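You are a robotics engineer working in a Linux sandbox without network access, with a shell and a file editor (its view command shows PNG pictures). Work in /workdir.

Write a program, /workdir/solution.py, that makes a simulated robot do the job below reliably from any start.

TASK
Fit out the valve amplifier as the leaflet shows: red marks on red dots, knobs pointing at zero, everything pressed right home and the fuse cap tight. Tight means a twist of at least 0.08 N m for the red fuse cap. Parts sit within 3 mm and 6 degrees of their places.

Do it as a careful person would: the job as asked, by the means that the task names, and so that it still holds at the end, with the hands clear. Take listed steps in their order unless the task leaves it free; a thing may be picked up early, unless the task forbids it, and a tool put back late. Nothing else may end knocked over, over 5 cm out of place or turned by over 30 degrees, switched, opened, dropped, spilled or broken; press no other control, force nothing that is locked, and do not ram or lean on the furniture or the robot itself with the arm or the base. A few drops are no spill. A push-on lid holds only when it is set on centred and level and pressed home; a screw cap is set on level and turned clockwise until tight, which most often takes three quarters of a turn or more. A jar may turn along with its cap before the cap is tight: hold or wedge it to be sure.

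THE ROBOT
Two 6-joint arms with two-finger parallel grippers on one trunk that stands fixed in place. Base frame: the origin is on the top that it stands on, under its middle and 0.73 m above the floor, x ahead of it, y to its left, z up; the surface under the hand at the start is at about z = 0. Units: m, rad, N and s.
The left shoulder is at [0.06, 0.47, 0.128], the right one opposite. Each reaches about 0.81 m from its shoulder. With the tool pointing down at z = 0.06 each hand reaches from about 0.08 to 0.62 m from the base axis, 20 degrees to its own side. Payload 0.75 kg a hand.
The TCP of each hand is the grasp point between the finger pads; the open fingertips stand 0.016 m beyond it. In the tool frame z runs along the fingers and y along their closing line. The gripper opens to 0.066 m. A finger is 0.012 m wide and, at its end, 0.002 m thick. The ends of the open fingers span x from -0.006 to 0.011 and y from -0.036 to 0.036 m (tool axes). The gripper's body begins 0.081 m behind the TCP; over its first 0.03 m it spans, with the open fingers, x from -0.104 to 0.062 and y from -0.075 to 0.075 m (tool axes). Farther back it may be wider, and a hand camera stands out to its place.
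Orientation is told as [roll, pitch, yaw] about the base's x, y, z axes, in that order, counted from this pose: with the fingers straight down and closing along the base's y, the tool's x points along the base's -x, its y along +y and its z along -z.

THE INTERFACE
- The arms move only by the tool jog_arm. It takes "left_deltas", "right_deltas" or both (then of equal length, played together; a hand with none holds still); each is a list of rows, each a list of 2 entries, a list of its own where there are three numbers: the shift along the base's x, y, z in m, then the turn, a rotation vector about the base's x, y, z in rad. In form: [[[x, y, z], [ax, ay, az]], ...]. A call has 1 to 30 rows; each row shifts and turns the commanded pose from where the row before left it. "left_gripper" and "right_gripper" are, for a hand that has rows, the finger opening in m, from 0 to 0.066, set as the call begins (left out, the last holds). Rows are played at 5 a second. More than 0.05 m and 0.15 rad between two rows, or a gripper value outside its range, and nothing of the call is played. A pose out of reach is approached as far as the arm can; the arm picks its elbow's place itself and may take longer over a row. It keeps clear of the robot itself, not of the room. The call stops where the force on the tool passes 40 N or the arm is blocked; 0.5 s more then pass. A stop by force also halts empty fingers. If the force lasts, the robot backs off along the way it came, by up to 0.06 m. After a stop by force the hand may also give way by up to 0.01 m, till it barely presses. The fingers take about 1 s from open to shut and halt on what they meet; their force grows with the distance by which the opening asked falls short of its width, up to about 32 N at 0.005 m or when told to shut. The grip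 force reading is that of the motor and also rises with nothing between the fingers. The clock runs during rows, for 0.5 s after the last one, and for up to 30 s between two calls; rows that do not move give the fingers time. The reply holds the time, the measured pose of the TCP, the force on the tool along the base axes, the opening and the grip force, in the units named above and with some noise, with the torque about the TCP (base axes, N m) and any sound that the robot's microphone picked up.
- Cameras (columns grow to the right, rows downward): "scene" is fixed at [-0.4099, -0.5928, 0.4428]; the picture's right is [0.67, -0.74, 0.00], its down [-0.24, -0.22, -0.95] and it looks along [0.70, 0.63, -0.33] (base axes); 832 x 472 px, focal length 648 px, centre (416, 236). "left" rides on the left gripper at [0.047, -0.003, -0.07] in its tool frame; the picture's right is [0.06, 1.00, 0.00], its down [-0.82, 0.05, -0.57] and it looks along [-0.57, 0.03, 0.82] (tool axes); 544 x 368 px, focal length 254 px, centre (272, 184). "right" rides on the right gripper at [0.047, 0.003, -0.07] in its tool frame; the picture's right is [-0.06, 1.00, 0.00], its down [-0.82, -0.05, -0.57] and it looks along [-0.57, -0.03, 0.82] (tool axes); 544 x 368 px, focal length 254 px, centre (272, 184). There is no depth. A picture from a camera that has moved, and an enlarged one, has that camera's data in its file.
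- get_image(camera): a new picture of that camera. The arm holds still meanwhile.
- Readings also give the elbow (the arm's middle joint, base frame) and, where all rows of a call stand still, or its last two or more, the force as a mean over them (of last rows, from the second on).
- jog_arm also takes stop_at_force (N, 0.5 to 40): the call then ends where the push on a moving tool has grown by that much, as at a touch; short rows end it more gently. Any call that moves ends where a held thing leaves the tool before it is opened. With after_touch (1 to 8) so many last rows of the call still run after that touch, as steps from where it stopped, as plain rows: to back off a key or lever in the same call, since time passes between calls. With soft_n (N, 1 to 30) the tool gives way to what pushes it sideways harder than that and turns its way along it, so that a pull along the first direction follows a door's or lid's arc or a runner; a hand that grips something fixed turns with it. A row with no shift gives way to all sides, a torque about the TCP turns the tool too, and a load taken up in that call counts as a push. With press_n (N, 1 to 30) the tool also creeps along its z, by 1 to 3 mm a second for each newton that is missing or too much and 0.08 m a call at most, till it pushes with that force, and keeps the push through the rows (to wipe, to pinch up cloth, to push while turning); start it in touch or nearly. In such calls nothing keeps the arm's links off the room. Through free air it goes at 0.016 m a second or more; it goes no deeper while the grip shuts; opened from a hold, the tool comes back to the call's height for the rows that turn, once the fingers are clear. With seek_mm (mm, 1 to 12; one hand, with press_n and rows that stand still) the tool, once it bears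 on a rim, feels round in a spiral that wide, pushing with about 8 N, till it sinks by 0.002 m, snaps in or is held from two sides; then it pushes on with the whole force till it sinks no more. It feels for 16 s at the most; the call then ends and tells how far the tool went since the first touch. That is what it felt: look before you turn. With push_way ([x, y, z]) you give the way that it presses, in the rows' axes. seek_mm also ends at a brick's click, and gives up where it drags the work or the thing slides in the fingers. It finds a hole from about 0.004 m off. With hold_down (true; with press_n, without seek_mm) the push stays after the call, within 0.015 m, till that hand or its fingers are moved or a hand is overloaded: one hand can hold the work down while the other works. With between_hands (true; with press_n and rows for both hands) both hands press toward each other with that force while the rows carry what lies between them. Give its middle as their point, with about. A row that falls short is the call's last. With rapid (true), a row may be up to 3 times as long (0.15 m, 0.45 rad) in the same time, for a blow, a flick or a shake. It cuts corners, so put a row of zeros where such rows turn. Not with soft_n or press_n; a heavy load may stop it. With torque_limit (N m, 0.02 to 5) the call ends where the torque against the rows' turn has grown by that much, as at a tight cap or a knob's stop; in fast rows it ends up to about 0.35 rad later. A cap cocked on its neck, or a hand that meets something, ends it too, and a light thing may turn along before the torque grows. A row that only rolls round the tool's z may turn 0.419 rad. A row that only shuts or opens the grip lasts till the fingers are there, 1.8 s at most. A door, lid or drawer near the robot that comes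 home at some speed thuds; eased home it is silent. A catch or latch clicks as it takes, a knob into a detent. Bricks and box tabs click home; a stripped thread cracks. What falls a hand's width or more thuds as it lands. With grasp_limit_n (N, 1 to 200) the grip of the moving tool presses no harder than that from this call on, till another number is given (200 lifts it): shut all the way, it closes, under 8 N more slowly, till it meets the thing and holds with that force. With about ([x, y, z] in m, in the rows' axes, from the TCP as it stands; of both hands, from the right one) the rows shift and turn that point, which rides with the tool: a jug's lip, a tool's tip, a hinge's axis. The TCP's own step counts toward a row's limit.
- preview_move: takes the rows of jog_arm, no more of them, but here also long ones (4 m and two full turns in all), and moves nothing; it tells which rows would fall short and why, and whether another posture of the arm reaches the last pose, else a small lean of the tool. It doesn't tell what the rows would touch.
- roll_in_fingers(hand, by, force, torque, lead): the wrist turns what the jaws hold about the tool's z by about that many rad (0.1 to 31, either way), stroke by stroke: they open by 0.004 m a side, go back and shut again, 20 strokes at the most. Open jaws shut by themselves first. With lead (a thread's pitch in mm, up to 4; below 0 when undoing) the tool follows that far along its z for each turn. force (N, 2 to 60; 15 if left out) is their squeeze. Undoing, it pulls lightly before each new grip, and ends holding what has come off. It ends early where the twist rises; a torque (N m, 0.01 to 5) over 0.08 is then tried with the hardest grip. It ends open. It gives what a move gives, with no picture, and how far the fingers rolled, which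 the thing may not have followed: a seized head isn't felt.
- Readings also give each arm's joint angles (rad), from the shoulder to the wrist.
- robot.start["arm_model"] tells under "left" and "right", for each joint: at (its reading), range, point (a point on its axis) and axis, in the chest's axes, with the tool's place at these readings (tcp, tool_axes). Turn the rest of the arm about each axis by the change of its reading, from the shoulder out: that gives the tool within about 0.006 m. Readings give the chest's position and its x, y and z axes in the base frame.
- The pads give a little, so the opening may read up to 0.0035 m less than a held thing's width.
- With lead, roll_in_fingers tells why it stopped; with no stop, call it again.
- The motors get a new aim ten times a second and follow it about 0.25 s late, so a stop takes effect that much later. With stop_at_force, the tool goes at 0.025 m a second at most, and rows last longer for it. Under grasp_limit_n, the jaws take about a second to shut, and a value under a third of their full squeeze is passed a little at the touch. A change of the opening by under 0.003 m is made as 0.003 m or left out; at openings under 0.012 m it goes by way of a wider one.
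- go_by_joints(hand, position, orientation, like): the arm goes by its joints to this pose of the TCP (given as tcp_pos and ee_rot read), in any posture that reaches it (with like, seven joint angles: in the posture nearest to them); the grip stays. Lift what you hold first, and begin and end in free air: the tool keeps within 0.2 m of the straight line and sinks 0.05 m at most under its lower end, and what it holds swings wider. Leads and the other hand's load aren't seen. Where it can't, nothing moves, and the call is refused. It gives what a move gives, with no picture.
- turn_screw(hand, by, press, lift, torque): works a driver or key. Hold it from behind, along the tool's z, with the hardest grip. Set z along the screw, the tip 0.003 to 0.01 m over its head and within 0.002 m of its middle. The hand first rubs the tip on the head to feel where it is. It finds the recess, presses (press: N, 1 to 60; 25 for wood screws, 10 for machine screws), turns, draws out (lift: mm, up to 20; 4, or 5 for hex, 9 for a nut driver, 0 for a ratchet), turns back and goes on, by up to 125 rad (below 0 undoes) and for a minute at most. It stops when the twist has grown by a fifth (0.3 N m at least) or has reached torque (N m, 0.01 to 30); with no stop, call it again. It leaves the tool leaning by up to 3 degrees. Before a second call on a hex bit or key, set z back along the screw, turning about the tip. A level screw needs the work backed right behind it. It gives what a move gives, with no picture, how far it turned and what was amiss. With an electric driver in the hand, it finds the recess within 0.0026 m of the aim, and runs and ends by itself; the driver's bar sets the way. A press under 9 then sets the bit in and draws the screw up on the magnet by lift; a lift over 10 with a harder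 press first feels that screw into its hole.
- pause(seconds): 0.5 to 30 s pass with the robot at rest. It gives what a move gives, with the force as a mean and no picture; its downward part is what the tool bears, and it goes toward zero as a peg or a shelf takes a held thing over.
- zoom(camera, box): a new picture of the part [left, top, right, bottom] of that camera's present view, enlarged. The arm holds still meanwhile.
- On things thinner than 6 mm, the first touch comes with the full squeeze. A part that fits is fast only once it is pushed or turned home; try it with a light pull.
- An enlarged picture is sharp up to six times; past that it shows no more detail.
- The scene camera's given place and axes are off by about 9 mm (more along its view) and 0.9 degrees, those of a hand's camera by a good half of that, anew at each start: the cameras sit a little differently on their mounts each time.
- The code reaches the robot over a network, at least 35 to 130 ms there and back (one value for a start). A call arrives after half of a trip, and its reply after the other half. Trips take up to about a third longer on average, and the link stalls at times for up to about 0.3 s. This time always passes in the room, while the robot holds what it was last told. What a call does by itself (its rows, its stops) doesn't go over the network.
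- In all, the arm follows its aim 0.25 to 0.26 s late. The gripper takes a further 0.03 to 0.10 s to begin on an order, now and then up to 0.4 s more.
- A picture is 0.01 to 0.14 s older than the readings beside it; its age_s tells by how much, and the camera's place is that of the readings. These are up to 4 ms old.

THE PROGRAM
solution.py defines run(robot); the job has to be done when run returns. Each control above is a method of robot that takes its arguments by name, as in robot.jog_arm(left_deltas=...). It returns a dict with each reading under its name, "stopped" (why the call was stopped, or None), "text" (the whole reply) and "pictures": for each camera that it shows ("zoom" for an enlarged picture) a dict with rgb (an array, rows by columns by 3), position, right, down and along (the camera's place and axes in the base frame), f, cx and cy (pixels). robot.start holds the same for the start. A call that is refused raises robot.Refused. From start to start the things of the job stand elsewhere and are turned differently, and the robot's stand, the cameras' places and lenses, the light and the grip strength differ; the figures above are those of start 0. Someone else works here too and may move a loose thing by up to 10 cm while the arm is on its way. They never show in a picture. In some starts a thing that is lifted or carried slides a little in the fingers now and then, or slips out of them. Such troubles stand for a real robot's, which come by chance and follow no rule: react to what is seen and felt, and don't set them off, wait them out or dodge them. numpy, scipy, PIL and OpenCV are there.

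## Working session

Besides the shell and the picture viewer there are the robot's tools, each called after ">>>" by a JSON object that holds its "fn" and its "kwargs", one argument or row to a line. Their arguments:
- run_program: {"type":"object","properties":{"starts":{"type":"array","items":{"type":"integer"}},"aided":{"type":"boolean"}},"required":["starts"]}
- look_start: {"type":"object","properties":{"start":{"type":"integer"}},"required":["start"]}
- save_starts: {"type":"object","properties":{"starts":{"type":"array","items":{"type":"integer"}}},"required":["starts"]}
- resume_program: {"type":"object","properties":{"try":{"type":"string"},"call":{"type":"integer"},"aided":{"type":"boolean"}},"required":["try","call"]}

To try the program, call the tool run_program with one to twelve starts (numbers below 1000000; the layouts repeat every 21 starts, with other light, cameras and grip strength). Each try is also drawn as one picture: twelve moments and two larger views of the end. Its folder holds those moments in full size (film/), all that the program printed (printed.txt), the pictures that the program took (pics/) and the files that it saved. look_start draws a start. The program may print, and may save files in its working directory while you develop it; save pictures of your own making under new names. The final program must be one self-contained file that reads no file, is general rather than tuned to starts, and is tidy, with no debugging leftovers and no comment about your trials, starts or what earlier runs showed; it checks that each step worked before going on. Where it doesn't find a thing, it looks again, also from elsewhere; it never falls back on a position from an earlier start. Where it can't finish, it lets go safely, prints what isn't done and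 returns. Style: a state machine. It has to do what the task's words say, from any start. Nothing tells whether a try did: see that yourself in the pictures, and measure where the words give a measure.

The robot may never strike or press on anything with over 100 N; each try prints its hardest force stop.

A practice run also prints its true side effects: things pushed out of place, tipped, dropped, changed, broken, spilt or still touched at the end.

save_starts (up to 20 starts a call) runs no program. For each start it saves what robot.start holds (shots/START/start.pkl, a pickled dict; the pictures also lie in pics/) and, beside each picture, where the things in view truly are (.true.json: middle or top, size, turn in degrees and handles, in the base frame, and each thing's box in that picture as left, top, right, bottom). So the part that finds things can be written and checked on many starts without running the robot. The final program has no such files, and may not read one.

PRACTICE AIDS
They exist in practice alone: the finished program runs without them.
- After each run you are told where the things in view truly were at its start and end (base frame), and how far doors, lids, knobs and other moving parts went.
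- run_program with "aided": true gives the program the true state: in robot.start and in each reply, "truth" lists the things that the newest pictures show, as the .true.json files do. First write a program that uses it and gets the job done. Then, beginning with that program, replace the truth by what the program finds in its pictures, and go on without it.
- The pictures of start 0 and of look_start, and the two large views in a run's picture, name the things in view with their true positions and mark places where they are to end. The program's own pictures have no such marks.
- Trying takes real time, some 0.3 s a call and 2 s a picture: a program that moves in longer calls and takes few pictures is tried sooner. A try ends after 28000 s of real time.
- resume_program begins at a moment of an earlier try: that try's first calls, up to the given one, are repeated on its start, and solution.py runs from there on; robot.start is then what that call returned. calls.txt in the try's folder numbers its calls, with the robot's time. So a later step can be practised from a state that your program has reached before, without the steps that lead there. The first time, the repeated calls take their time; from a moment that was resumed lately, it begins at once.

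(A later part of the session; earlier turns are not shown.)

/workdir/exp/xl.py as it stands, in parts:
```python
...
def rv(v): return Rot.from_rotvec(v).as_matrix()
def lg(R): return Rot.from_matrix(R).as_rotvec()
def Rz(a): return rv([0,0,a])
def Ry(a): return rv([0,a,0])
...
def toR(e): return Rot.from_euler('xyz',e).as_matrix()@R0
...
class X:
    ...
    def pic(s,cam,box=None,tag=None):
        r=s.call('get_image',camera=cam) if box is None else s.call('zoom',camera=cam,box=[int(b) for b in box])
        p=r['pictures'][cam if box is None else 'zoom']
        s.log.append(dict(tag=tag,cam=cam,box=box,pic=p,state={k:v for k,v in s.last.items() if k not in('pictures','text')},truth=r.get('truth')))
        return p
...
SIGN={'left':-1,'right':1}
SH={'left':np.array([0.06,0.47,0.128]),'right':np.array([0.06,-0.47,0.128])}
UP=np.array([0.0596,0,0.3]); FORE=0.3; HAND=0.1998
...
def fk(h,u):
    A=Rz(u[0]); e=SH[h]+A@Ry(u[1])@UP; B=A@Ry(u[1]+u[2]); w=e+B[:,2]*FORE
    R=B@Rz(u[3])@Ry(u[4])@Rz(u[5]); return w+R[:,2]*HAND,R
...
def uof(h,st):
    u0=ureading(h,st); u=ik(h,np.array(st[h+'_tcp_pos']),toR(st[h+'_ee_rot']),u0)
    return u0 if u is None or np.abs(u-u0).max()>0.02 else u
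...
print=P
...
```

View /workdir/v/a.png

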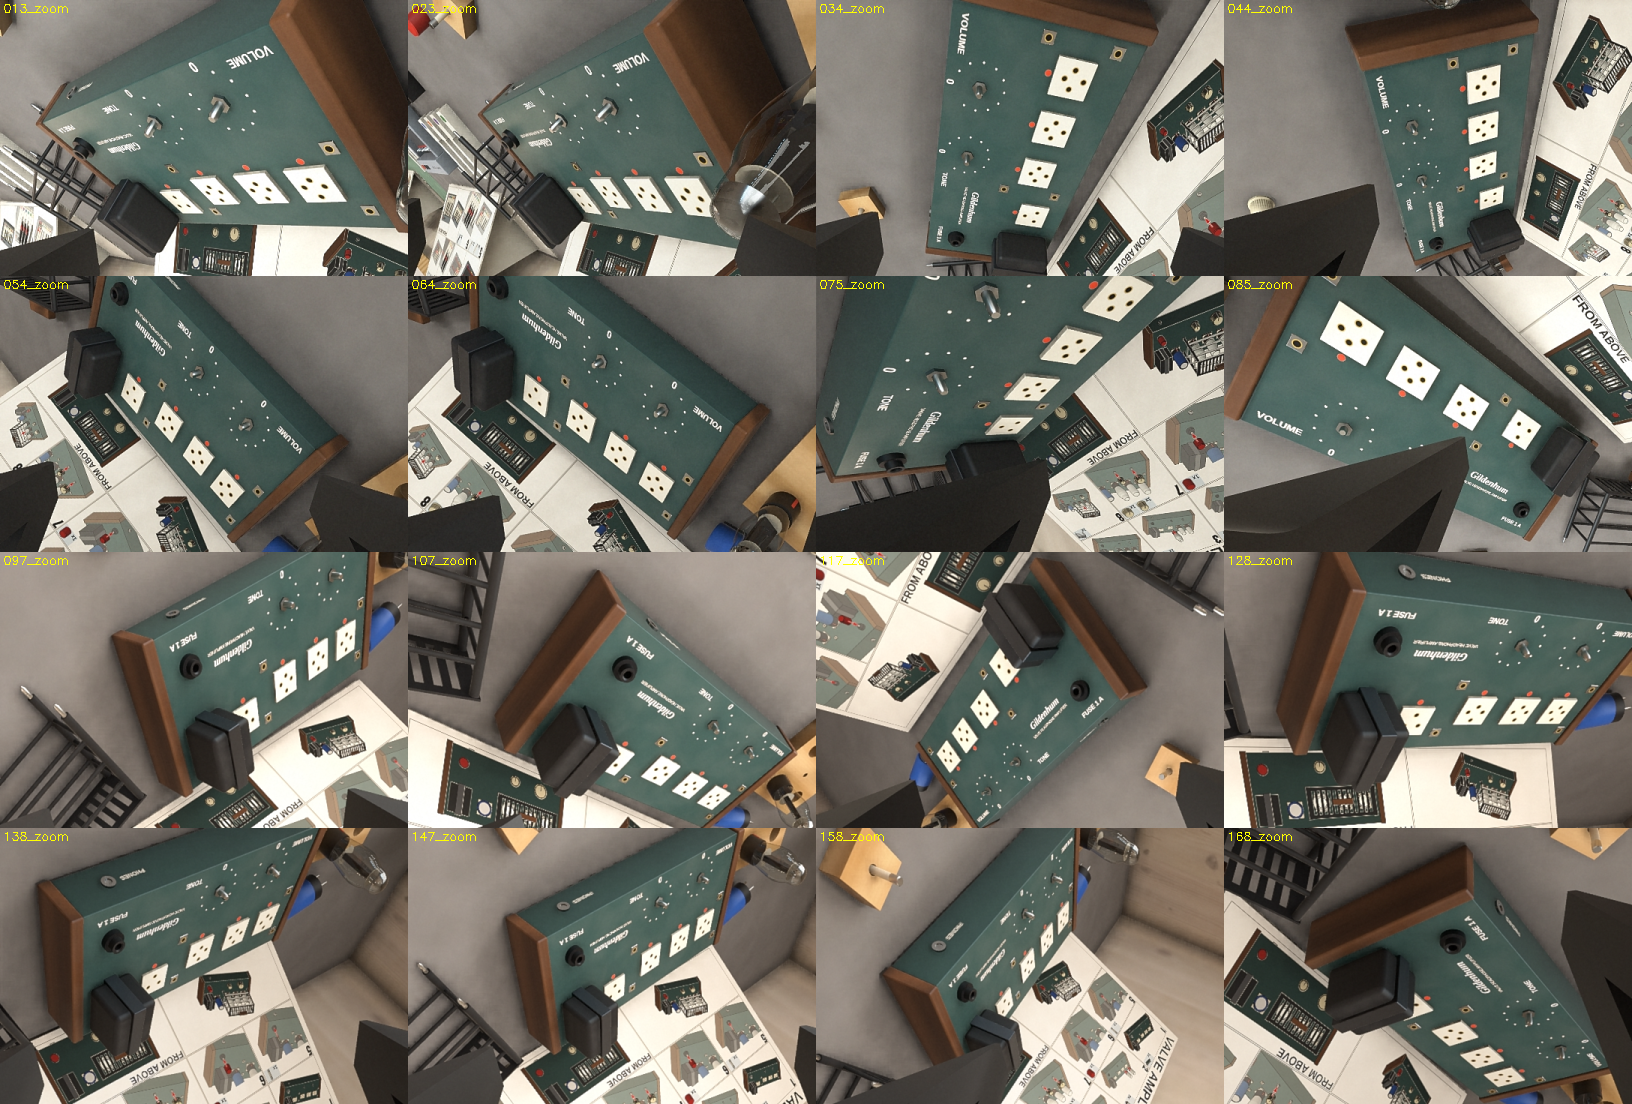

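```bash
cd /workdir; cat > exp/ch0.py <<'E'
import sys; sys.path.insert(0,'/workdir/exp')
from xl import *
from builtins import print
np.set_printoptions(precision=1,suppress=True,linewidth=200)
c=json.load(open('runs/004_start5/pics/006_zoom.json')); c={k:np.array(v) for k,v in c.items()}
pts=dict(h1=[(1018.5,1079),(998,1099),(1034,1100.5),(1014.5,1113.5)],h2=[(1128.5,1085),(1108,1104.5),(1144.5,1106),(1125,1119)],h3=[(1247.5,1090.5),(1227.5,1110.5),(1264,1112),(1244.5,1125)],h4=[(1370,1083.5),(1402.5,1085),(1384.5,1110.5)],
red=[(1012,1144.5),(1122.5,1150.5),(1242.5,1156.5),(1383,1138)],jack=[(965.5,1041),(950,1158),(1315,1058),(1305.5,1176)],
d1=[(1025.5,1298.5),(1009.5,1281),(1005.5,1257.5),(1015,1234.5),(1035,1219),(1060,1214),(1084,1221.5),(1100,1239),(1104,1262.5),(1094.5,1285.5)],
d2=[(1190.5,1307),(1174,1289.5),(1169.5,1266),(1178,1243),(1198,1227),(1223,1222),(1247,1230),(1263.5,1247.5),(1268,1271),(1259.5,1294.5)],
fuse=[(1507,1272)],corn=[(922,993),(1609,1026),(880,1318),(1595,1355)])
def back(uv,z):
    d=c['along']+c['right']*(uv[0]-832-c['cx'])/c['f']+c['down']*(uv[1]-944-c['cy'])/c['f']
    return c['position']+d*(z-c['position'][2])/d[2]
K=np.array([back(p,0.042) for p in pts['corn']]); C=K.mean(0); ex=(K[1]-K[0]+K[3]-K[2]); a=np.arctan2(ex[1],ex[0]); print(C*1000,np.degrees(a))
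out={}
for k,v in pts.items():
    z=0.044 if k[0]=='h' else 0.04
    q=np.array([(Rz(-a)@(back(p,z)-[C[0],C[1],0])) for p in v]); out[k]=q; print(k,(q*1000).tolist().__repr__()[:0],np.round(q[:,:2]*1000,1).tolist())
pickle.dump(out,open('exp/ch0.pkl','wb'))
E
python3 exp/ch0.py; cat runs/006_start6/log.txt | awk 'NR>24 && NR<32'; cat runs/006_start14/log.txt | awk 'NR>22 && NR<50' | cut -c1-100
```

```text
[400.   76.1  42. ] -84.85159963476139
h1  [[-104.2, 36.2], [-112.1, 26.1], [-96.4, 26.3], [-104.2, 19.7]]
h2  [[-56.0, 35.9], [-64.1, 26.1], [-48.2, 26.3], [-56.1, 19.6]]
h3  [[-4.0, 36.1], [-12.0, 26.1], [3.9, 26.2], [-4.1, 19.6]]
h4  [[49.0, 42.3], [63.2, 42.3], [56.0, 29.8]]
red  [[-104.4, 6.7], [-56.3, 6.5], [-4.2, 6.5], [56.0, 18.5]]
jack  [[-130.2, 55.1], [-130.5, -1.1], [24.1, 55.2], [23.6, -1.2]]
d1  [[-91.1, -63.8], [-98.8, -56.3], [-101.6, -45.7], [-98.7, -35.0], [-90.9, -27.4], [-80.4, -24.5], [-69.8, -27.4], [-62.2, -35.1], [-59.5, -45.7], [-62.5, -56.4]]
d2  [[-21.0, -63.8], [-28.7, -56.3], [-31.5, -45.8], [-28.7, -35.1], [-20.8, -27.3], [-10.3, -24.4], [0.2, -27.6], [7.9, -35.2], [10.5, -45.8], [7.7, -56.6]]
fuse  [[112.1, -40.8]]
corn  [[-152.1, 77.5], [152.7, 77.7], [-151.6, -75.8], [150.4, -76.1]]
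left [-1.08  0.39  0.7   0.49  1.91  0.46] [ 125.1  320.7 -428.9  -33.4 -195.9  532.8] None
left [-0.87  0.57  0.76 -0.13  1.74 -0.45] [ -80.3  163.2 -504.4  567.9  -19.5 1313.7] None
right [ 0.18 -0.53  1.92  0.71  1.4   0.36] [ -5.7  -5.  -20.2   2.7   7.2  11.2] None
right [ 0.3  -0.36  1.94  0.7   1.21  0.31] [ -8.8  -9.5 -21.9   4.5  11.7  24.2] None
right [ 0.16 -0.33  1.88  0.73  1.39 -0.75] [ -4.7   6.5 -19.7  20.   31.7  23.1] None
right [ 0.3  -0.27  1.61  0.61  1.54 -0.5 ] [-18.2   9.6 -21.3  29.9  29.9   2.6] None
right [ 0.37 -0.04  1.46  0.4   1.49 -1.48] [-13.4  30.5 -56.1  21.1  70.9  19.6] None
left [-1.51 -0.31  1.79  0.18  1.09 -2.01] [ 177.2  -18.5  144.6 -112.6 -155.7  597.1] None
left [-1.58 -0.45  1.78  0.44  1.43  0.19] [ 243.     8.    94.9 -159.2 -137.7  459.1] None
left [-1.63 -0.55  1.86  0.38  1.37 -0.47] [ 295.2   91.7   52.9 -141.4 -118.8  856.7] None
left [-1.59 -1.06  2.51  0.37  1.04 -0.81] [ 282.7  595.9 -525.1 -149.1  169.5 1192.8] None
right [ 0.22 -0.24  1.63  0.67  1.82 -0.05] [-24.7   6.  -12.8  23.2  22.8  24.7] None
right [ 0.19 -0.1   1.62  0.68  1.75 -1.12] [ -5.3  21.1 -30.7  15.7  43.6  33.9] None
right [ 0.26 -0.05  1.59  0.71  1.78 -1.44] [-12.5  26.6 -38.3  15.2  48.5  37.3] None
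right [ 0.29 -0.09  1.82  0.71  1.53 -1.57] [-14.5  34.4 -45.9   6.8  51.7  31.1] None
right [ 0.2   0.05  1.85  0.9   1.49 -2.26] [  2.3  11.6 -46.3 -15.9  50.2  46.7] None
right [ 0.09  0.06  1.77  0.85  1.63 -1.94] [  2.7  14.  -30.   -1.8  44.8  32.4] None
right [ 0.43 -0.08  1.59  0.6   1.39 -2.5 ] [ -7.7  45.4 -50.7 -17.8  64.1  40.6] None
right [ 0.51  0.2   1.57  0.65  1.56 -0.9 ] [-16.5   9.7 -28.   13.8  33.8   8.5] None
right [ 0.31 -0.03  1.34  0.65  1.92 -0.97] [-10.8  46.4 -46.5  25.4  47.4  35. ] None
right [ 0.86  0.16  1.24  0.24  1.62 -1.14] [-10.2  33.1 -56.4  20.5  69.3  22.2] None
right [ 0.7   0.27  1.    0.4   1.91 -0.71] [-13.1  33.2 -57.4  27.3  52.4  18.4] None
right [ 0.78  0.43  0.66  0.24  1.85 -1.67] [ -12.7  117.4 -218.    21.1  145.4   43.9] None
right [ 0.88 -0.46  2.1   0.19  0.93 -1.57] [-32.4  21.6 -42.2  25.8  66.2 -27.3] None
right [ 1.09 -0.29  2.14  0.15  0.67 -0.67] [-32.7  -5.4 -29.6  52.6  52.8 -50.9] None
right [ 1.18 -0.71  2.19 -0.1   1.1   0.19] [-44.9   3.7 -26.2  56.   17.3 -56.8] None
right [ 1.18 -1.03  2.35 -0.01  1.13  0.42] [-78.6   5.3 -26.9  73.8  15.6 -86.5] None
right [ 0.86 -0.91  2.3   0.42  1.14  0.35] [-43.   -5.3  -5.5  38.3  27.9 -31.2] None
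right [ 1.07 -0.88  1.93  0.1   1.45  0.3 ] [-77.2   6.7 -12.2  60.2  15.6 -51.7] None
right [ 1.38 -0.69  1.91 -0.26  1.48  0.33] [-38.1  -0.1 -19.5  31.3  11.8 -36. ] None
right [ 1.37 -0.65  1.8  -0.02  1.44  1.69] [  -28.3   -32.8    75.5  -169.5    42.7 -1154.2] None
right [ 1.51 -0.44  2.01 -0.2   1.11  0.61] [-162.2 -245.  -129.3    2.8  366.   -74.2] None
right [ 1.58 -0.86  2.25 -0.41  1.2   0.12] [-1519.6  -173.7  -249.5   930.5   400.7 -1231.4] None
right [ 2.07 -0.7   2.21 -0.82  1.49 -0.36] [-752.1 -371.4 -187.1  486.9   -2.4 -104.8] None
```

```bash
cd /workdir; cat > /tmp/a.py <<'E'
import sys; sys.path.insert(0,'/workdir/exp')
from xl import *
from builtins import print
np.set_printoptions(precision=1,suppress=True,linewidth=200)
jl=pickle.load(open('runs/006_start5/jl.pkl','rb'))
for h,u,st in jl:
    p,R=fk(h,u); print(h[0],np.round(p*1000),(np.array(st[h+'_tcp_pos'])-p)*1000,np.degrees(lg(toR(st[h+'_ee_rot'])@R.T)),st[h+'_wrist_force'],st['t'])
E
python3 /tmp/a.py
```

```text
l [255. 279. 313.] [2.2 1.7 0.3] [ 0.5 -0.3  0.5] [2.1, 0.2, 0.0] 6.2
l [284. 280. 257.] [-0.8  0.2  2.3] [-0.6  0.4 -0.2] [-1.0, -1.1, 1.1] 9.9
l [258. 283. 224.] [-0.4 -0.1  0.7] [ 0.3 -0.3  0.1] [3.2, -1.0, 2.4] 13.2
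l [290. 191. 207.] [-1.5  3.5 -4.5] [0.7 0.4 0.2] [-2.2, 2.7, -1.0] 15.4
l [284. 173. 265.] [ 0.3  2.7 -4.6] [ 0.5 -0.   0. ] [-0.9, 2.8, -2.1] 17.6
l [244. 197. 309.] [ 2.3  0.9 -6.7] [1.  0.2 0.2] [1.2, 0.6, -2.8] 19.5
l [184. 231. 347.] [ 2.5 -1.9  0.6] [ 0.6 -0.4  0.4] [2.8, -2.7, 2.0] 22.0
l [231. 173. 285.] [-1.8  0.1  0.1] [ 0.8 -0.3  0.1] [0.0, -0.7, 2.4] 24.3
l [217. 228. 200.] [ 1.   1.3 -0.2] [ 0.2 -0.3  0.5] [1.1, -3.1, 1.0] 27.2
l [227. 241. 173.] [1.2 0.6 1.3] [-0.2  0.5  0.2] [1.2, -3.4, 0.4] 30.2
l [212. 284. 202.] [ 13.  -36.8 -23.1] [-17.9  11.5  11.8] [1.8, -3.5, 0.4] 31.9
l [171. 273. 184.] [ 54.3 -24.7  -5.4] [0.7 5.4 5.5] [1.9, -3.5, 1.4] 33.6
l [135. 268. 298.] [ 47.8 -34.2 -19.6] [-0.4  7.7 -2.1] [-1.6, -11.6, -2.4] 38.0
l [119. 283. 215.] [ 68.3 -46.2  59.2] [-28.1  29.3  15.4] [-1.1, 0.7, -2.2] 39.9
l [143. 175. 298.] [ 69.8 -45.5  59.5] [-35.2  19.2  16. ] [0.5, 3.5, -3.3] 42.7
l [117. 197. 324.] [ 71.2 -46.5  61.7] [-23.  28.  25.] [-0.3, 3.6, -5.6] 45.8
l [249. 273. 340.] [ 69.6 -52.3  62.5] [-4.4 20.3 38.9] [0.7, -1.6, 1.5] 49.5
l [329. 279. 315.] [ 70.5 -49.7  63.6] [ 0.6 24.9 36.1] [-6.1, 3.8, -6.6] 51.6
l [390. 256. 307.] [ 73.7 -52.1  53.9] [10.  23.8 36.9] [7.5, -4.7, 7.1] 54.5
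l [337. 283. 171.] [ 70.8 -48.8  56.4] [ 1.8 44.   8.9] [6.3, 0.0, 0.5] 58.8
l [376. 226. 260.] [ 63.6 -33.5  36.7] [ 2.3 36.7 26.3] [3.9, -1.6, 3.3] 61.2
l [357. 233. 342.] [ 82.5 -39.9 -47.1] [ 1.2 60.1 54. ] [4.6, -1.8, 3.1] 62.9
l [286. 174. 352.] [ 81.5 -40.4 -47. ] [-40.5  38.1  56.2] [4.4, -1.4, 2.0] 66.5
l [308.  64. 176.] [ 75.9 -36.7 -48.2] [-60.3  -5.3  49.1] [-2.6, 4.9, 1.1] 69.1
l [165. 269. 265.] [ 76.3 -41.8 -40.2] [-62.8  42.1  22.4] [-1.0, -1.3, 2.9] 72.9
l [197. 299. 220.] [ 76.2 -42.4 -40.4] [-51.9  59.6   5.2] [3.4, -1.7, -1.9] 78.6
r [ 289. -297.  331.] [0.1 1.2 2.4] [-0.8  0.1 -0.2] [-0.3, 0.5, 0.5] 83.6
r [ 333. -292.  293.] [-0.4 -0.  -1.3] [ 0.2  1.2 -0.6] [-3.7, -1.5, -1.7] 86.5
r [ 323. -256.  235.] [ 2.1 -1.2  3.3] [ 0.2  0.4 -0.6] [1.2, -0.4, 2.6] 88.6
r [ 278. -250.  259.] [ 2.8 -0.2  0.6] [-0.3  0.4 -0.7] [3.3, 1.1, 1.9] 91.6
r [ 264. -255.  312.] [ 2.9 -0.9 -3.5] [-0.1  1.5 -0.6] [0.9, -0.1, -1.8] 94.6
r [ 278. -202.  310.] [ 1.6 -1.3 -3. ] [-1.2  0.2 -0.6] [-2.1, -2.3, -3.7] 98.3
r [ 227. -205.  274.] [ 2.7  1.1 -0.2] [-0.6  0.4 -1.1] [3.3, 1.5, 2.6] 100.6
r [ 249. -142.  238.] [ 0.1 -2.6 -4.6] [-1.1  0.4 -0.7] [-1.1, -3.8, -1.8] 102.5
r [ 221. -128.  281.] [ 3.  -0.4 -9.3] [-2.3  0.4 -0.7] [1.0, -0.3, -3.0] 105.2
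r [ 253. -148.  236.] [-1.7 -1.  -2.7] [-0.1  0.5  0.1] [-1.8, -2.9, -2.5] 109.6
r [ 245. -197.  236.] [ 3.4 -0.4 -0.1] [-0.2  0.8 -0.3] [2.1, 3.3, 2.4] 112.4
r [ 217. -128.  191.] [ 3.4 -0.9  2.3] [ 0.2  0.1 -0.4] [-0.4, -0.8, 1.2] 115.2
r [ 115. -157.  250.] [ 95.6  26.8 -59.4] [ -8.9 -20.2  18.5] [1.6, 0.7, -2.8] 117.0
r [ 129. -160.  254.] [ 81.7  30.  -62.4] [-29.4 -32.9  35.4] [0.6, -0.1, -2.9] 118.8
r [ 108. -166.  290.] [102.8  35.9 -98. ] [-32.7 -39.8  42. ] [1.4, 1.1, -2.5] 120.5
r [ 139. -150.  248.] [ 98.1  36.  -95.3] [-36.5 -33.   45. ] [-1.4, -4.0, -0.5] 122.5
r [ 153. -265.  325.] [ 99.4  41.  -92.8] [-33.4 -30.2  48.4] [1.1, 3.6, 0.6] 125.6
r [ 171. -187.  221.] [103.   39.  -89.3] [-48.8 -32.1  30.7] [1.5, 0.0, 3.3] 129.5
r [ 138. -134.  173.] [102.8  37.4 -90.3] [-38.4 -44.4  30. ] [0.9, 0.0, 2.5] 133.9
r [ 138. -265.  266.] [ 133.8   76.8 -144. ] [-35.7 -51.5  34. ] [2.5, 4.4, -0.1] 136.7
r [ 157. -284.  275.] [ 115.9   92.8 -154.1] [-28.6 -53.5  34.6] [0.8, 2.5, -1.4] 138.5
r [ 301. -114.  275.] [ 106.5   89.  -168.9] [-11.8 -45.2  51.1] [-11.6, -10.8, -1.2] 141.7
r [315. -62. 253.] [ 118.1   74.9 -174.8] [-15.3 -24.5  61.9] [-14.9, -20.4, 0.1] 144.7
r [ 397. -269.  307.] [ 119.1   93.2 -165.7] [ 14.2 -56.   36.3] [8.8, 2.5, -1.3] 148.1
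r [ 325. -267.  345.] [ 122.1   92.8 -160.2] [ -2.3 -57.6  38.4] [5.8, 1.7, 0.6] 150.2
r [ 354. -250.  351.] [  97.6   84.6 -161.9] [11.5  0.1  4.4] [-2.4, -0.2, -0.5] 153.0
```

```bash
cd /workdir; cat > exp/ch1.py <<'E'
import sys; sys.path.insert(0,'/workdir/exp')
from xl import *
from builtins import print
import cv2
from scipy.optimize import least_squares
np.set_printoptions(precision=2,suppress=True,linewidth=200)
m0=pickle.load(open('exp/ch0.pkl','rb'))
F=[];kind=[]
for k in('h1','h2','h3','h4','red','jack','d1','d2'):
    for p in m0[k]: F.append(p); kind.append('hole' if k[0]=='h' else k if k[0]!='d' else 'dot')
F=np.array(F); kind=np.array(kind)
RAD=dict(hole=0.0019,red=0.0026,jack=0.0022,dot=0.0009)
def chan(rgb,k):
    f=rgb.astype(np.float32)
    if k=='red': return f[...,0]-f[...,1]
    if k=='dot': return f[...,0]
    return -f[...,0]
def pr(pic,R,t,X):
    c=X@R.T+t; return np.stack([pic['cx']+pic['f']*c[...,0]/c[...,2],pic['cy']+pic['f']*c[...,1]/c[...,2]],-1)-0.5
def match(pic,ch,R,t,X,k,search):
    r=RAD[k]; st=r/4; n=int(search/st)+9
    g=np.arange(-n,n+1)*st; G=np.stack([*np.meshgrid(g,g),np.zeros((2*n+1,)*2)],-1)+X
    uv=pr(pic,R,t,G).astype(np.float32); c=uv[n,n]
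    if not(4<c[0]<ch.shape[1]-4 and 4<c[1]<ch.shape[0]-4): return None
    pa=cv2.remap(ch,uv[...,0],uv[...,1],cv2.INTER_LINEAR,borderMode=cv2.BORDER_REPLICATE)
    w=8 if k in('dot',) else 6 if k=='red' else 7 if k=='hole' else 5
    y,x=np.mgrid[-w:w+1,-w:w+1]; T=cv2.GaussianBlur(np.clip(4.5-np.hypot(x,y),0,1).astype(np.float32),(0,0),1.0)
    s=cv2.matchTemplate(pa,T,cv2.TM_CCOEFF_NORMED); sc=cv2.matchTemplate(pa,T,cv2.TM_CCOEFF)/((T-T.mean())**2).sum()
    s=np.where(sc>15,s,0)
    j,i=np.unravel_index(s[1:-1,1:-1].argmax(),(s.shape[0]-2,)*2); j+=1;i+=1
    if s[j,i]<0.72: return None
    dx=0.5*(s[j,i-1]-s[j,i+1])/(s[j,i-1]-2*s[j,i]+s[j,i+1]-1e-9); dy=0.5*(s[j-1,i]-s[j+1,i])/(s[j-1,i]-2*s[j,i]+s[j+1,i]-1e-9)
    if max(abs(dx),abs(dy))>1: return None
    return pr(pic,R,t,X+np.array([i+dx+w-n,j+dy+w-n,0])*st)
def fit(pic,R,t,X,U,sc):
    def res(v): return (pr(pic,rv(v[:3])@R,t+v[3:],X)-U).ravel()
    v=least_squares(res,np.zeros(6),loss='cauchy',f_scale=sc).x
    return rv(v[:3])@R,t+v[3:],np.linalg.norm(res(v).reshape(-1,2),axis=1)
TT=np.zeros((170,320),np.float32)
for cx,cy in((-104,26),(-56,26),(-4,26),(56,38)): TT[85+cy-17:85+cy+17,160+cx-17:160+cx+17]=1
TM=TT[80:155,20:250]
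def coarse(pic,R,t):
    f=pic['rgb'].astype(np.float32); wh=f.min(2)
    best=(-1,)
    for a in np.radians(np.arange(-16,17,2)):
      for s in(0.9,0.95,1,1.05,1.1):
        g=np.stack([*np.meshgrid(np.arange(-200,150)*s,np.arange(-60,130)*s),np.zeros((190,350))],-1)/1000@Rz(a).T+[0,0,0.044]
        uv=pr(pic,R,t,g).astype(np.float32); im=cv2.remap(wh,uv[...,0],uv[...,1],cv2.INTER_LINEAR,borderValue=60)
        r=cv2.matchTemplate(im,TM,cv2.TM_CCOEFF_NORMED); _,m,_,l=cv2.minMaxLoc(r)
        if m>best[0]:
            X=F.copy(); Y=(np.c_[X[:,0]*1000+140+l[0]-200,X[:,1]*1000+5+l[1]-60,0*X[:,0]]*s/1000)@Rz(a).T+[0,0,0.044]
            X[:,2]=0.044
            best=(m,X[:15],pr(pic,R,t,Y)[:15])
    return best
def locate(pic,R,t,F=F):
    m,X,U=coarse(pic,R,t)
    R,t,_=fit(pic,R,t,X,U,5)
    chs={k:chan(pic['rgb'],k) for k in RAD}
    for search,ks in((0.004,('hole','red')),(0.006,RAD),(0.004,RAD),(0.002,RAD),(0.001,RAD)):
        ob=[(i,match(pic,chs[k],R,t,F[i],k,search)) for i,k in enumerate(kind) if k in ks]; ob=[o for o in ob if o[1] is not None]
        if len(ob)<8: return None
        I=np.array([o[0] for o in ob]);U=np.array([o[1] for o in ob])
        R,t,e=fit(pic,R,t,F[I],U,1.0)
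    g=e<1.5
    return R,t,I[g],U[g],m,e[g]
if __name__=='__main__':
    V=[]
    for s in(5,6,14):
        L=pickle.load(open(f'runs/006_start{s}/log.pkl','rb'))
        for n,l in enumerate(L):
            if l['tag']!='cal': continue
            ch=[t for t in l['truth'] if t['name']=='amplifier chassis']
            if not ch: continue
            ch=ch[0]; pic=l['pic']; Rw=np.array([pic['right'],pic['down'],pic['along']])
            C=np.array(ch['centre'])*[1,1,0]; R=Rw@Rz(np.radians(ch['yaw'])); t=Rw@(C-pic['position']); U_,_,V_=np.linalg.svd(R); R=U_@V_
            r=locate(pic,R,t)
            if r is None or len(r[2])<22: continue
            V.append(dict(s=s,n=n,h=l['cam'],pic={k:v for k,v in pic.items() if k!='rgb'},R=r[0],t=r[1],I=r[2],U=r[3],state=l['state'],ch=ch))
            print(s,n,len(r[2]),'%.2f'%np.median(r[5]),end=' | ')
    pickle.dump(V,open('exp/views.pkl','wb'))
    from scipy.sparse import lil_matrix
    N=len(F)
    def res(v):
        X=F+v[:3*N].reshape(-1,3); o=[]
        for k,w in enumerate(V):
            p=v[3*N+6*k:3*N+6*k+6]; o.append((pr(w['pic'],rv(p[:3])@w['R'],w['t']+p[3:],X[w['I']])-w['U']).ravel())
        return np.r_[np.concatenate(o),v[:3*N]*300]
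    S=lil_matrix((len(res(np.zeros(3*N+6*len(V)))),3*N+6*len(V))); r=0
    for k,w in enumerate(V):
        for i in w['I']:
            S[r:r+2,3*i:3*i+3]=1; S[r:r+2,3*N+6*k:3*N+6*k+6]=1; r+=2
    for i in range(3*N): S[r+i,i]=1
    o=least_squares(res,np.zeros(3*N+6*len(V)),jac_sparsity=S,loss='soft_l1',f_scale=0.3,x_scale='jac',max_nfev=40)
    print('\nrms',np.sqrt(np.mean(o.fun**2)))
    X=F+o.x[:3*N].reshape(-1,3)
    for k,p in zip(kind,X): print(k,p*1000,end='; ')
E
python3 exp/ch1.py
```

```text
5 1 43 0.22 | 5 2 39 0.28 | 5 3 40 0.26 | 5 4 34 0.23 | 5 5 40 0.28 | 5 6 43 0.29 | 5 7 43 0.21 | 5 8 42 0.22 | 5 9 39 0.27 | 5 10 38 0.34 | 5 11 38 0.29 | 5 12 38 0.31 | 5 13 42 0.25 | 5 14 43 0.27 | 5 15 24 0.20 | 5 16 43 0.27 | 5 17 43 0.21 | 5 18 38 0.32 | 5 19 38 0.30 | 5 20 37 0.33 | 5 21 42 0.34 | 5 22 42 0.32 | 5 23 23 0.20 | 5 25 42 0.29 | 5 26 36 0.25 | 5 27 37 0.27 | 5 28 30 0.31 | 5 29 27 0.30 | 5 30 35 0.34 | 5 31 35 0.33 | 5 32 38 0.33 | 5 33 38 0.28 | 5 34 36 0.27 | 5 35 42 0.23 | 5 36 33 0.30 | 5 38 28 0.29 | 5 39 25 0.25 | 5 40 24 0.22 | 5 41 25 0.26 | 5 44 37 0.38 | 6 1 43 0.20 | 6 2 39 0.28 | 6 3 38 0.40 | 6 4 39 0.31 | 6 5 38 0.25 | 6 6 39 0.39 | 6 7 39 0.39 | 6 8 39 0.28 | 6 9 39 0.24 | 6 10 42 0.31 | 6 11 40 0.32 | 6 12 40 0.25 | 6 13 40 0.32 | 6 14 40 0.32 | 6 15 43 0.26 | 6 16 43 0.25 | 6 17 43 0.27 | 6 18 43 0.29 | 6 19 40 0.30 | 6 20 41 0.27 | 6 21 33 0.37 | 6 22 26 0.36 | 6 23 24 0.43 | 6 24 34 0.36 | 6 25 30 0.28 | 6 26 28 0.34 | 6 32 43 0.25 | 6 33 42 0.24 | 6 34 40 0.32 | 6 35 37 0.28 | 6 36 38 0.30 | 6 37 38 0.29 | 6 38 40 0.30 | 6 39 40 0.29 | 6 40 40 0.29 | 6 41 40 0.29 | 6 42 39 0.27 | 6 43 38 0.28 | 6 45 38 0.29 | 6 46 42 0.26 | 6 49 41 0.28 | 6 50 41 0.33 | 6 51 35 0.27 | 14 2 35 0.28 | 14 9 32 0.25 | 14 10 39 0.29 | 14 11 40 0.31 | 14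 12 39 0.34 | 14 13 38 0.29 | 14 14 39 0.34 | 14 15 40 0.30 | 14 16 39 0.38 | 14 17 34 0.30 | 14 19 36 0.40 | 14 20 42 0.27 | 14 21 40 0.34 | 14 22 37 0.34 | 14 23 28 0.40 | 14 24 39 0.29 | 14 25 38 0.40 | 14 26 38 0.39 | 14 27 43 0.23 | 14 33 43 0.28 | 14 34 42 0.31 | 14 35 43 0.27 | 14 36 42 0.25 | 14 37 43 0.24 | 14 38 38 0.26 | 14 39 42 0.24 | 14 40 42 0.25 | 14 41 39 0.30 | 14 42 39 0.27 | 14 43 42 0.29 | 14 44 40 0.27 | 14 45 42 0.27 | 14 46 41 0.28 | 14 47 41 0.26 | 14 49 37 0.27 | 
rms 0.06884370674009012
hole [-104.32   36.31   43.69]; hole [-112.35   26.56   43.59]; hole [-96.32  26.52  43.6 ]; hole [-104.35   20.03   43.53]; hole [-56.22  36.21  43.7 ]; hole [-64.26  26.45  43.61]; hole [-48.23  26.42  43.6 ]; hole [-56.26  19.92  43.54]; hole [-4.13 36.09 43.71]; hole [-12.16  26.34  43.61]; hole [ 3.87 26.3  43.61]; hole [-4.16 19.81 43.55]; hole [48.99 42.23 43.78]; hole [63.01 42.2  43.78]; hole [55.98 29.69 43.66]; red [-104.37    6.55   40.47]; red [-56.28   6.44  40.49]; red [-4.2   6.32 40.51]; red [55.95 18.23 40.62]; jack [-130.32   54.69   41.85]; jack [-130.44   -1.42   41.33]; jack [23.98 54.33 41.79]; jack [23.84 -1.78 41.37]; dot [-91.01 -63.78  39.78]; dot [-98.65 -56.1   39.85]; dot [-101.47  -45.57   39.94]; dot [-98.6  -35.07  40.05]; dot [-90.94 -27.43  40.13]; dot [-80.4  -24.58  40.14]; dot [-69.89 -27.46  40.12]; dot [-62.24 -35.15  40.05]; dot [-59.4  -45.67  39.96]; dot [-62.29 -56.18  39.85]; dot [-20.88 -63.93  39.79]; dot [-28.53 -56.25  39.87]; dot [-31.35 -45.72  39.95]; dot [-28.48 -35.22  40.06]; dot [-20.8  -27.57  40.13]; dot [-10.27 -24.73  40.16]; dot [  0.25 -27.61  40.13]; dot [  7.89 -35.29  40.06]; dot [ 10.73 -45.83  39.96]; dot [  7.83 -56.33  39.87]; 
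```

```bash
cd /workdir; cat > exp/em.py <<'E'
import sys; sys.path.insert(0,'/workdir/exp')
from xl import *
from builtins import print
from ch1 import pr,fit
from scipy.optimize import least_squares
np.set_printoptions(precision=2,suppress=True,linewidth=200)
TOP=0.040
F=[]
for cx in(-104,-56,-4): F+=[(cx,35.75,3),(cx-8,26,3),(cx+8,26,3),(cx,19.5,3)]
F+=[(49,42,3),(63,42,3),(56,29.5,3)]+[(c,6,.1) for c in(-104,-56,-4)]+[(56,18,.1)]+[(-130,54,1),(-130,-2,1),(24,54,1),(24,-2,1)]
for cx in(-80,-10): F+=[(cx+21*np.cos(a),-46+21*np.sin(a),0) for a in np.radians(240-30*np.arange(10))]
F=np.array(F)/1000+[0,0,TOP]
def load():
    V=pickle.load(open('exp/views.pkl','rb'))
    for v in V:
        R,t,e=fit(v['pic'],v['R'],v['t'],F[v['I']],v['U'],0.3); v['Rc']=R.T; v['pc']=-R.T@t; v['e']=np.sqrt(np.mean(e**2))
        v['u']=uof(v['h'],v['state'])
        Rn=np.array([v['pic'][k] for k in('right','down','along')]).T; U,_,W=np.linalg.svd(Rn); v['Rn']=U@W; v['pn']=v['pic']['position']
    return V
def frames(h,u):
    A=Rz(u[0]); e=SH[h]+A@Ry(u[1])@UP; B=A@Ry(u[1]+u[2]); w=e+B[:,2]*FORE; C=B@Rz(u[3]); R=C@Ry(u[4])@Rz(u[5])
    ax=np.array([[0,0,1],A[:,1],A[:,1],B[:,2],C[:,1],R[:,2]]); pt=np.array([SH[h],SH[h],e,w,w,w])
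    return ax,pt,e,w,R
if __name__=='__main__':
    V=load(); print('pnp rms',np.median([v['e'] for v in V]))
    for s in(6,14):
      for h in SIGN:
        W=[v for v in V if v['s']==s and v['h']==h]
        ch=W[0]['ch']; C=np.array(ch['centre'])*[1,1,0]; Rc=Rz(np.radians(ch['yaw']))
        print(s,h)
        for v in W[::2]:
            ax,pt,e,w,R=frames(h,v['u'])
            dR=lg(Rc@v['Rc']@v['Rn'].T)
            p,Rt=fk(h,v['u'])
            print(v['u'],'dp',(C+Rc@v['pc']-v['pn'])*1000,'dr',np.degrees(Rz(-v['u'][0])@dR),'mount',Rt.T@(v['pn']-p)*1000)
E
python3 exp/em.py
```

```text
pnp rms 0.0912337019007942
6 left
[-0.34 -0.66  2.05 -0.64  1.24 -0.76] dp [ 5.13 -4.1  -7.02] dr [-0.83  0.39 -0.98] mount [ 46.81  -3.11 -70.34]
[-0.41 -0.45  2.4  -0.88  0.69  0.72] dp [ 0.33 -7.01 -6.16] dr [-0.9   0.63 -0.99] mount [ 46.75  -2.54 -69.92]
[-0.27 -0.7   2.44 -0.91  0.98 -0.05] dp [ 4.12 -5.54 -4.98] dr [-1.01  0.28 -1.06] mount [ 46.84  -3.04 -70.38]
[-0.14 -0.09  1.83 -0.78  1.36  0.47] dp [ 0.67 -5.96 -5.84] dr [-1.01  0.71 -1.03] mount [ 46.59  -2.94 -70.46]
[-0.53 -0.1   1.38 -0.26  1.54  0.79] dp [ -3.44  -3.45 -11.02] dr [-0.54  1.32 -0.76] mount [ 47.17  -2.5  -70.59]
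[-0.71 -0.17  1.7  -0.34  1.18 -0.06] dp [ 0.22 -5.34 -8.21] dr [-0.97  0.97 -0.78] mount [ 46.84  -2.59 -70.56]
[-1.02 -0.45  1.85  0.08  1.15 -0.91] dp [ 3.45 -4.63 -8.85] dr [-0.94  0.79 -0.44] mount [ 46.49  -2.78 -70.41]
[-1.15 -0.51  2.06  0.25  0.83 -1.77] dp [ 7.56 -2.61 -8.16] dr [-0.65  0.5  -0.11] mount [ 46.72  -3.49 -70.53]
[-1.33 -0.54  1.95  0.39  1.16 -1.81] dp [ 7.02 -2.36 -8.71] dr [-0.74  0.47 -0.14] mount [ 46.7   -3.24 -70.25]
[-1.33 -0.34  1.77  0.46  1.37 -1.26] dp [ 5.06 -3.73 -9.62] dr [-1.06  0.68 -0.07] mount [ 46.87  -2.66 -70.14]
[-1.18 -0.26  2.35  1.36  0.68 -1.25] dp [  3.94  -4.24 -10.85] dr [-0.35  0.58  0.95] mount [ 47.02  -2.   -70.12]
[-0.66  0.47  0.86 -0.26  1.28  2.03] dp [ -2.16   2.56 -15.43] dr [ 0.03  1.05 -0.41] mount [ 47.7   -2.48 -70.48]
[-0.95  0.71  0.27  0.46  1.72  0.99] dp [ -0.84   1.47 -16.25] dr [-0.96  1.44  0.05] mount [ 47.27  -2.36 -70.15]
6 right
[ 0.97 -0.04  1.52  0.01  1.21 -0.04] dp [-5.43 -0.28 -2.63] dr [-4.74 -0.81 -0.16] mount [ 47.97   3.05 -70.64]
[ 0.6  -0.58  1.95  0.37  1.16 -0.55] dp [-3.05 -6.56 -5.96] dr [-4.28 -0.33 -0.52] mount [ 47.76   2.98 -71.18]
[ 0.67 -0.88  2.03  0.33  1.28  0.22] dp [-3.09 -5.17 -7.23] dr [-4.14 -0.66 -1.84] mount [ 47.49   2.83 -70.66]
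[ 1.33 -1.03  2.35 -0.24  0.98  1.25] dp [-2.7  -0.23 -3.7 ] dr [-4.41 -1.   -1.02] mount [ 47.38   2.87 -70.9 ]
[ 1.33 -1.03  2.35 -0.24  0.98  1.26] dp [-2.7  -0.17 -3.48] dr [-4.4  -0.96 -1.03] mount [ 47.15   2.59 -70.73]
[ 0.59 -1.1   2.24  0.5   1.2   0.6 ] dp [-3.   -4.66 -8.47] dr [-4.08 -0.89 -1.75] mount [ 47.42   2.72 -70.81]
[ 1.31 -1.24  2.75 -0.56  0.41  1.83] dp [-8.29 -0.81 -5.19] dr [-4.05 -0.97  0.48] mount [ 47.2    2.93 -70.84]
[ 0.45 -0.58  1.76  0.65  1.45  0.45] dp [ -4.47  -2.27 -10.17] dr [-4.71  0.14 -1.8 ] mount [ 47.56   2.92 -71.07]
[ 0.82 -1.14  2.07 -0.02  1.65 -0.42] dp [ 0.43 -7.65 -1.75] dr [-1.07 -0.81 -0.12] mount [ 47.84   3.12 -70.72]
14 left
[-0.21 -0.31  1.98 -0.78  1.53  1.41] dp [  1.43  -6.96 -14.85] dr [2.89 2.49 0.65] mount [ 46.98  -3.52 -70.69]
[-0.7  -0.46  1.69 -0.46  1.63 -0.8 ] dp [  8.46  -3.63 -19.43] dr [2.76 1.52 2.83] mount [ 48.19  -2.92 -70.94]
[-0.63 -0.26  1.67 -0.52  1.55  0.01] dp [  6.05  -5.15 -16.97] dr [2.74 1.54 2.21] mount [ 47.65  -3.64 -70.6 ]
[-0.52  0.1   1.41 -0.62  1.68  0.5 ] dp [  2.56  -6.85 -16.01] dr [3.2  1.83 1.78] mount [ 47.45  -3.84 -70.64]
[-0.39  0.1   1.13 -0.51  1.87  1.16] dp [  2.82  -8.   -14.59] dr [2.54 1.88 2.65] mount [ 46.88  -3.34 -70.95]
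[-0.6   0.4   1.24 -0.59  1.55  0.91] dp [  0.88  -7.65 -14.91] dr [2.83 1.92 1.31] mount [ 47.13  -3.68 -70.48]
[-0.51 -0.58  1.83 -0.35  1.38  1.76] dp [  5.55  -5.6  -14.86] dr [1.16 1.79 1.92] mount [ 46.73  -2.99 -70.96]
[-1.34 -0.33  1.94  0.06  0.93 -1.41] dp [ 10.37  -2.68 -15.31] dr [1.57 0.3  1.75] mount [ 47.83  -3.49 -70.98]
[-1.34 -0.45  1.92  0.24  1.25  0.38] dp [ 10.83  -4.99 -11.  ] dr [ 1.22 -0.75  1.81] mount [ 46.82  -3.13 -71.17]
14 right
[ 0.19 -0.23  1.61  0.69  1.84 -0.03] dp [ -5.59   6.24 -15.63] dr [-4.03  2.43 -1.26] mount [ 45.93   3.36 -71.04]
[ 0.49  0.21  1.54  0.66  1.6  -0.89] dp [ -7.19   0.34 -14.79] dr [-3.71  3.01  0.32] mount [ 45.97   2.24 -70.85]
[ 0.85  0.19  1.18  0.26  1.68 -1.11] dp [ -2.57  -1.4  -15.45] dr [-3.29  2.64 -1.98] mount [ 47.32   1.73 -70.38]
[ 0.77  0.55  0.44  0.26  1.99 -1.62] dp [ -3.26  -1.5  -17.49] dr [-2.94  2.84 -3.45] mount [ 47.94   1.72 -70.66]
[ 1.06 -0.3   2.11  0.2   0.73 -0.72] dp [ -0.48   1.86 -17.72] dr [-1.81  2.06  0.25] mount [ 46.92   1.33 -70.24]
[ 1.1  -1.03  2.33  0.07  1.14  0.33] dp [  3.35   3.42 -16.96] dr [-1.95  1.42 -1.83] mount [ 46.11   2.27 -70.  ]
[ 0.99 -0.87  1.91  0.16  1.47  0.25] dp [  2.3    3.74 -16.91] dr [-1.81  1.6  -2.75] mount [ 45.79   2.3  -69.78]
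[ 1.34 -0.69  1.88 -0.19  1.48  0.53] dp [  3.84   4.43 -15.87] dr [-2.27  0.76 -2.9 ] mount [ 45.73   2.07 -69.97]
[ 1.31 -1.07  2.03 -0.33  1.49 -0.47] dp [  1.56   5.54 -13.91] dr [-0.89  0.88  0.05] mount [ 47.19   1.33 -69.61]
```

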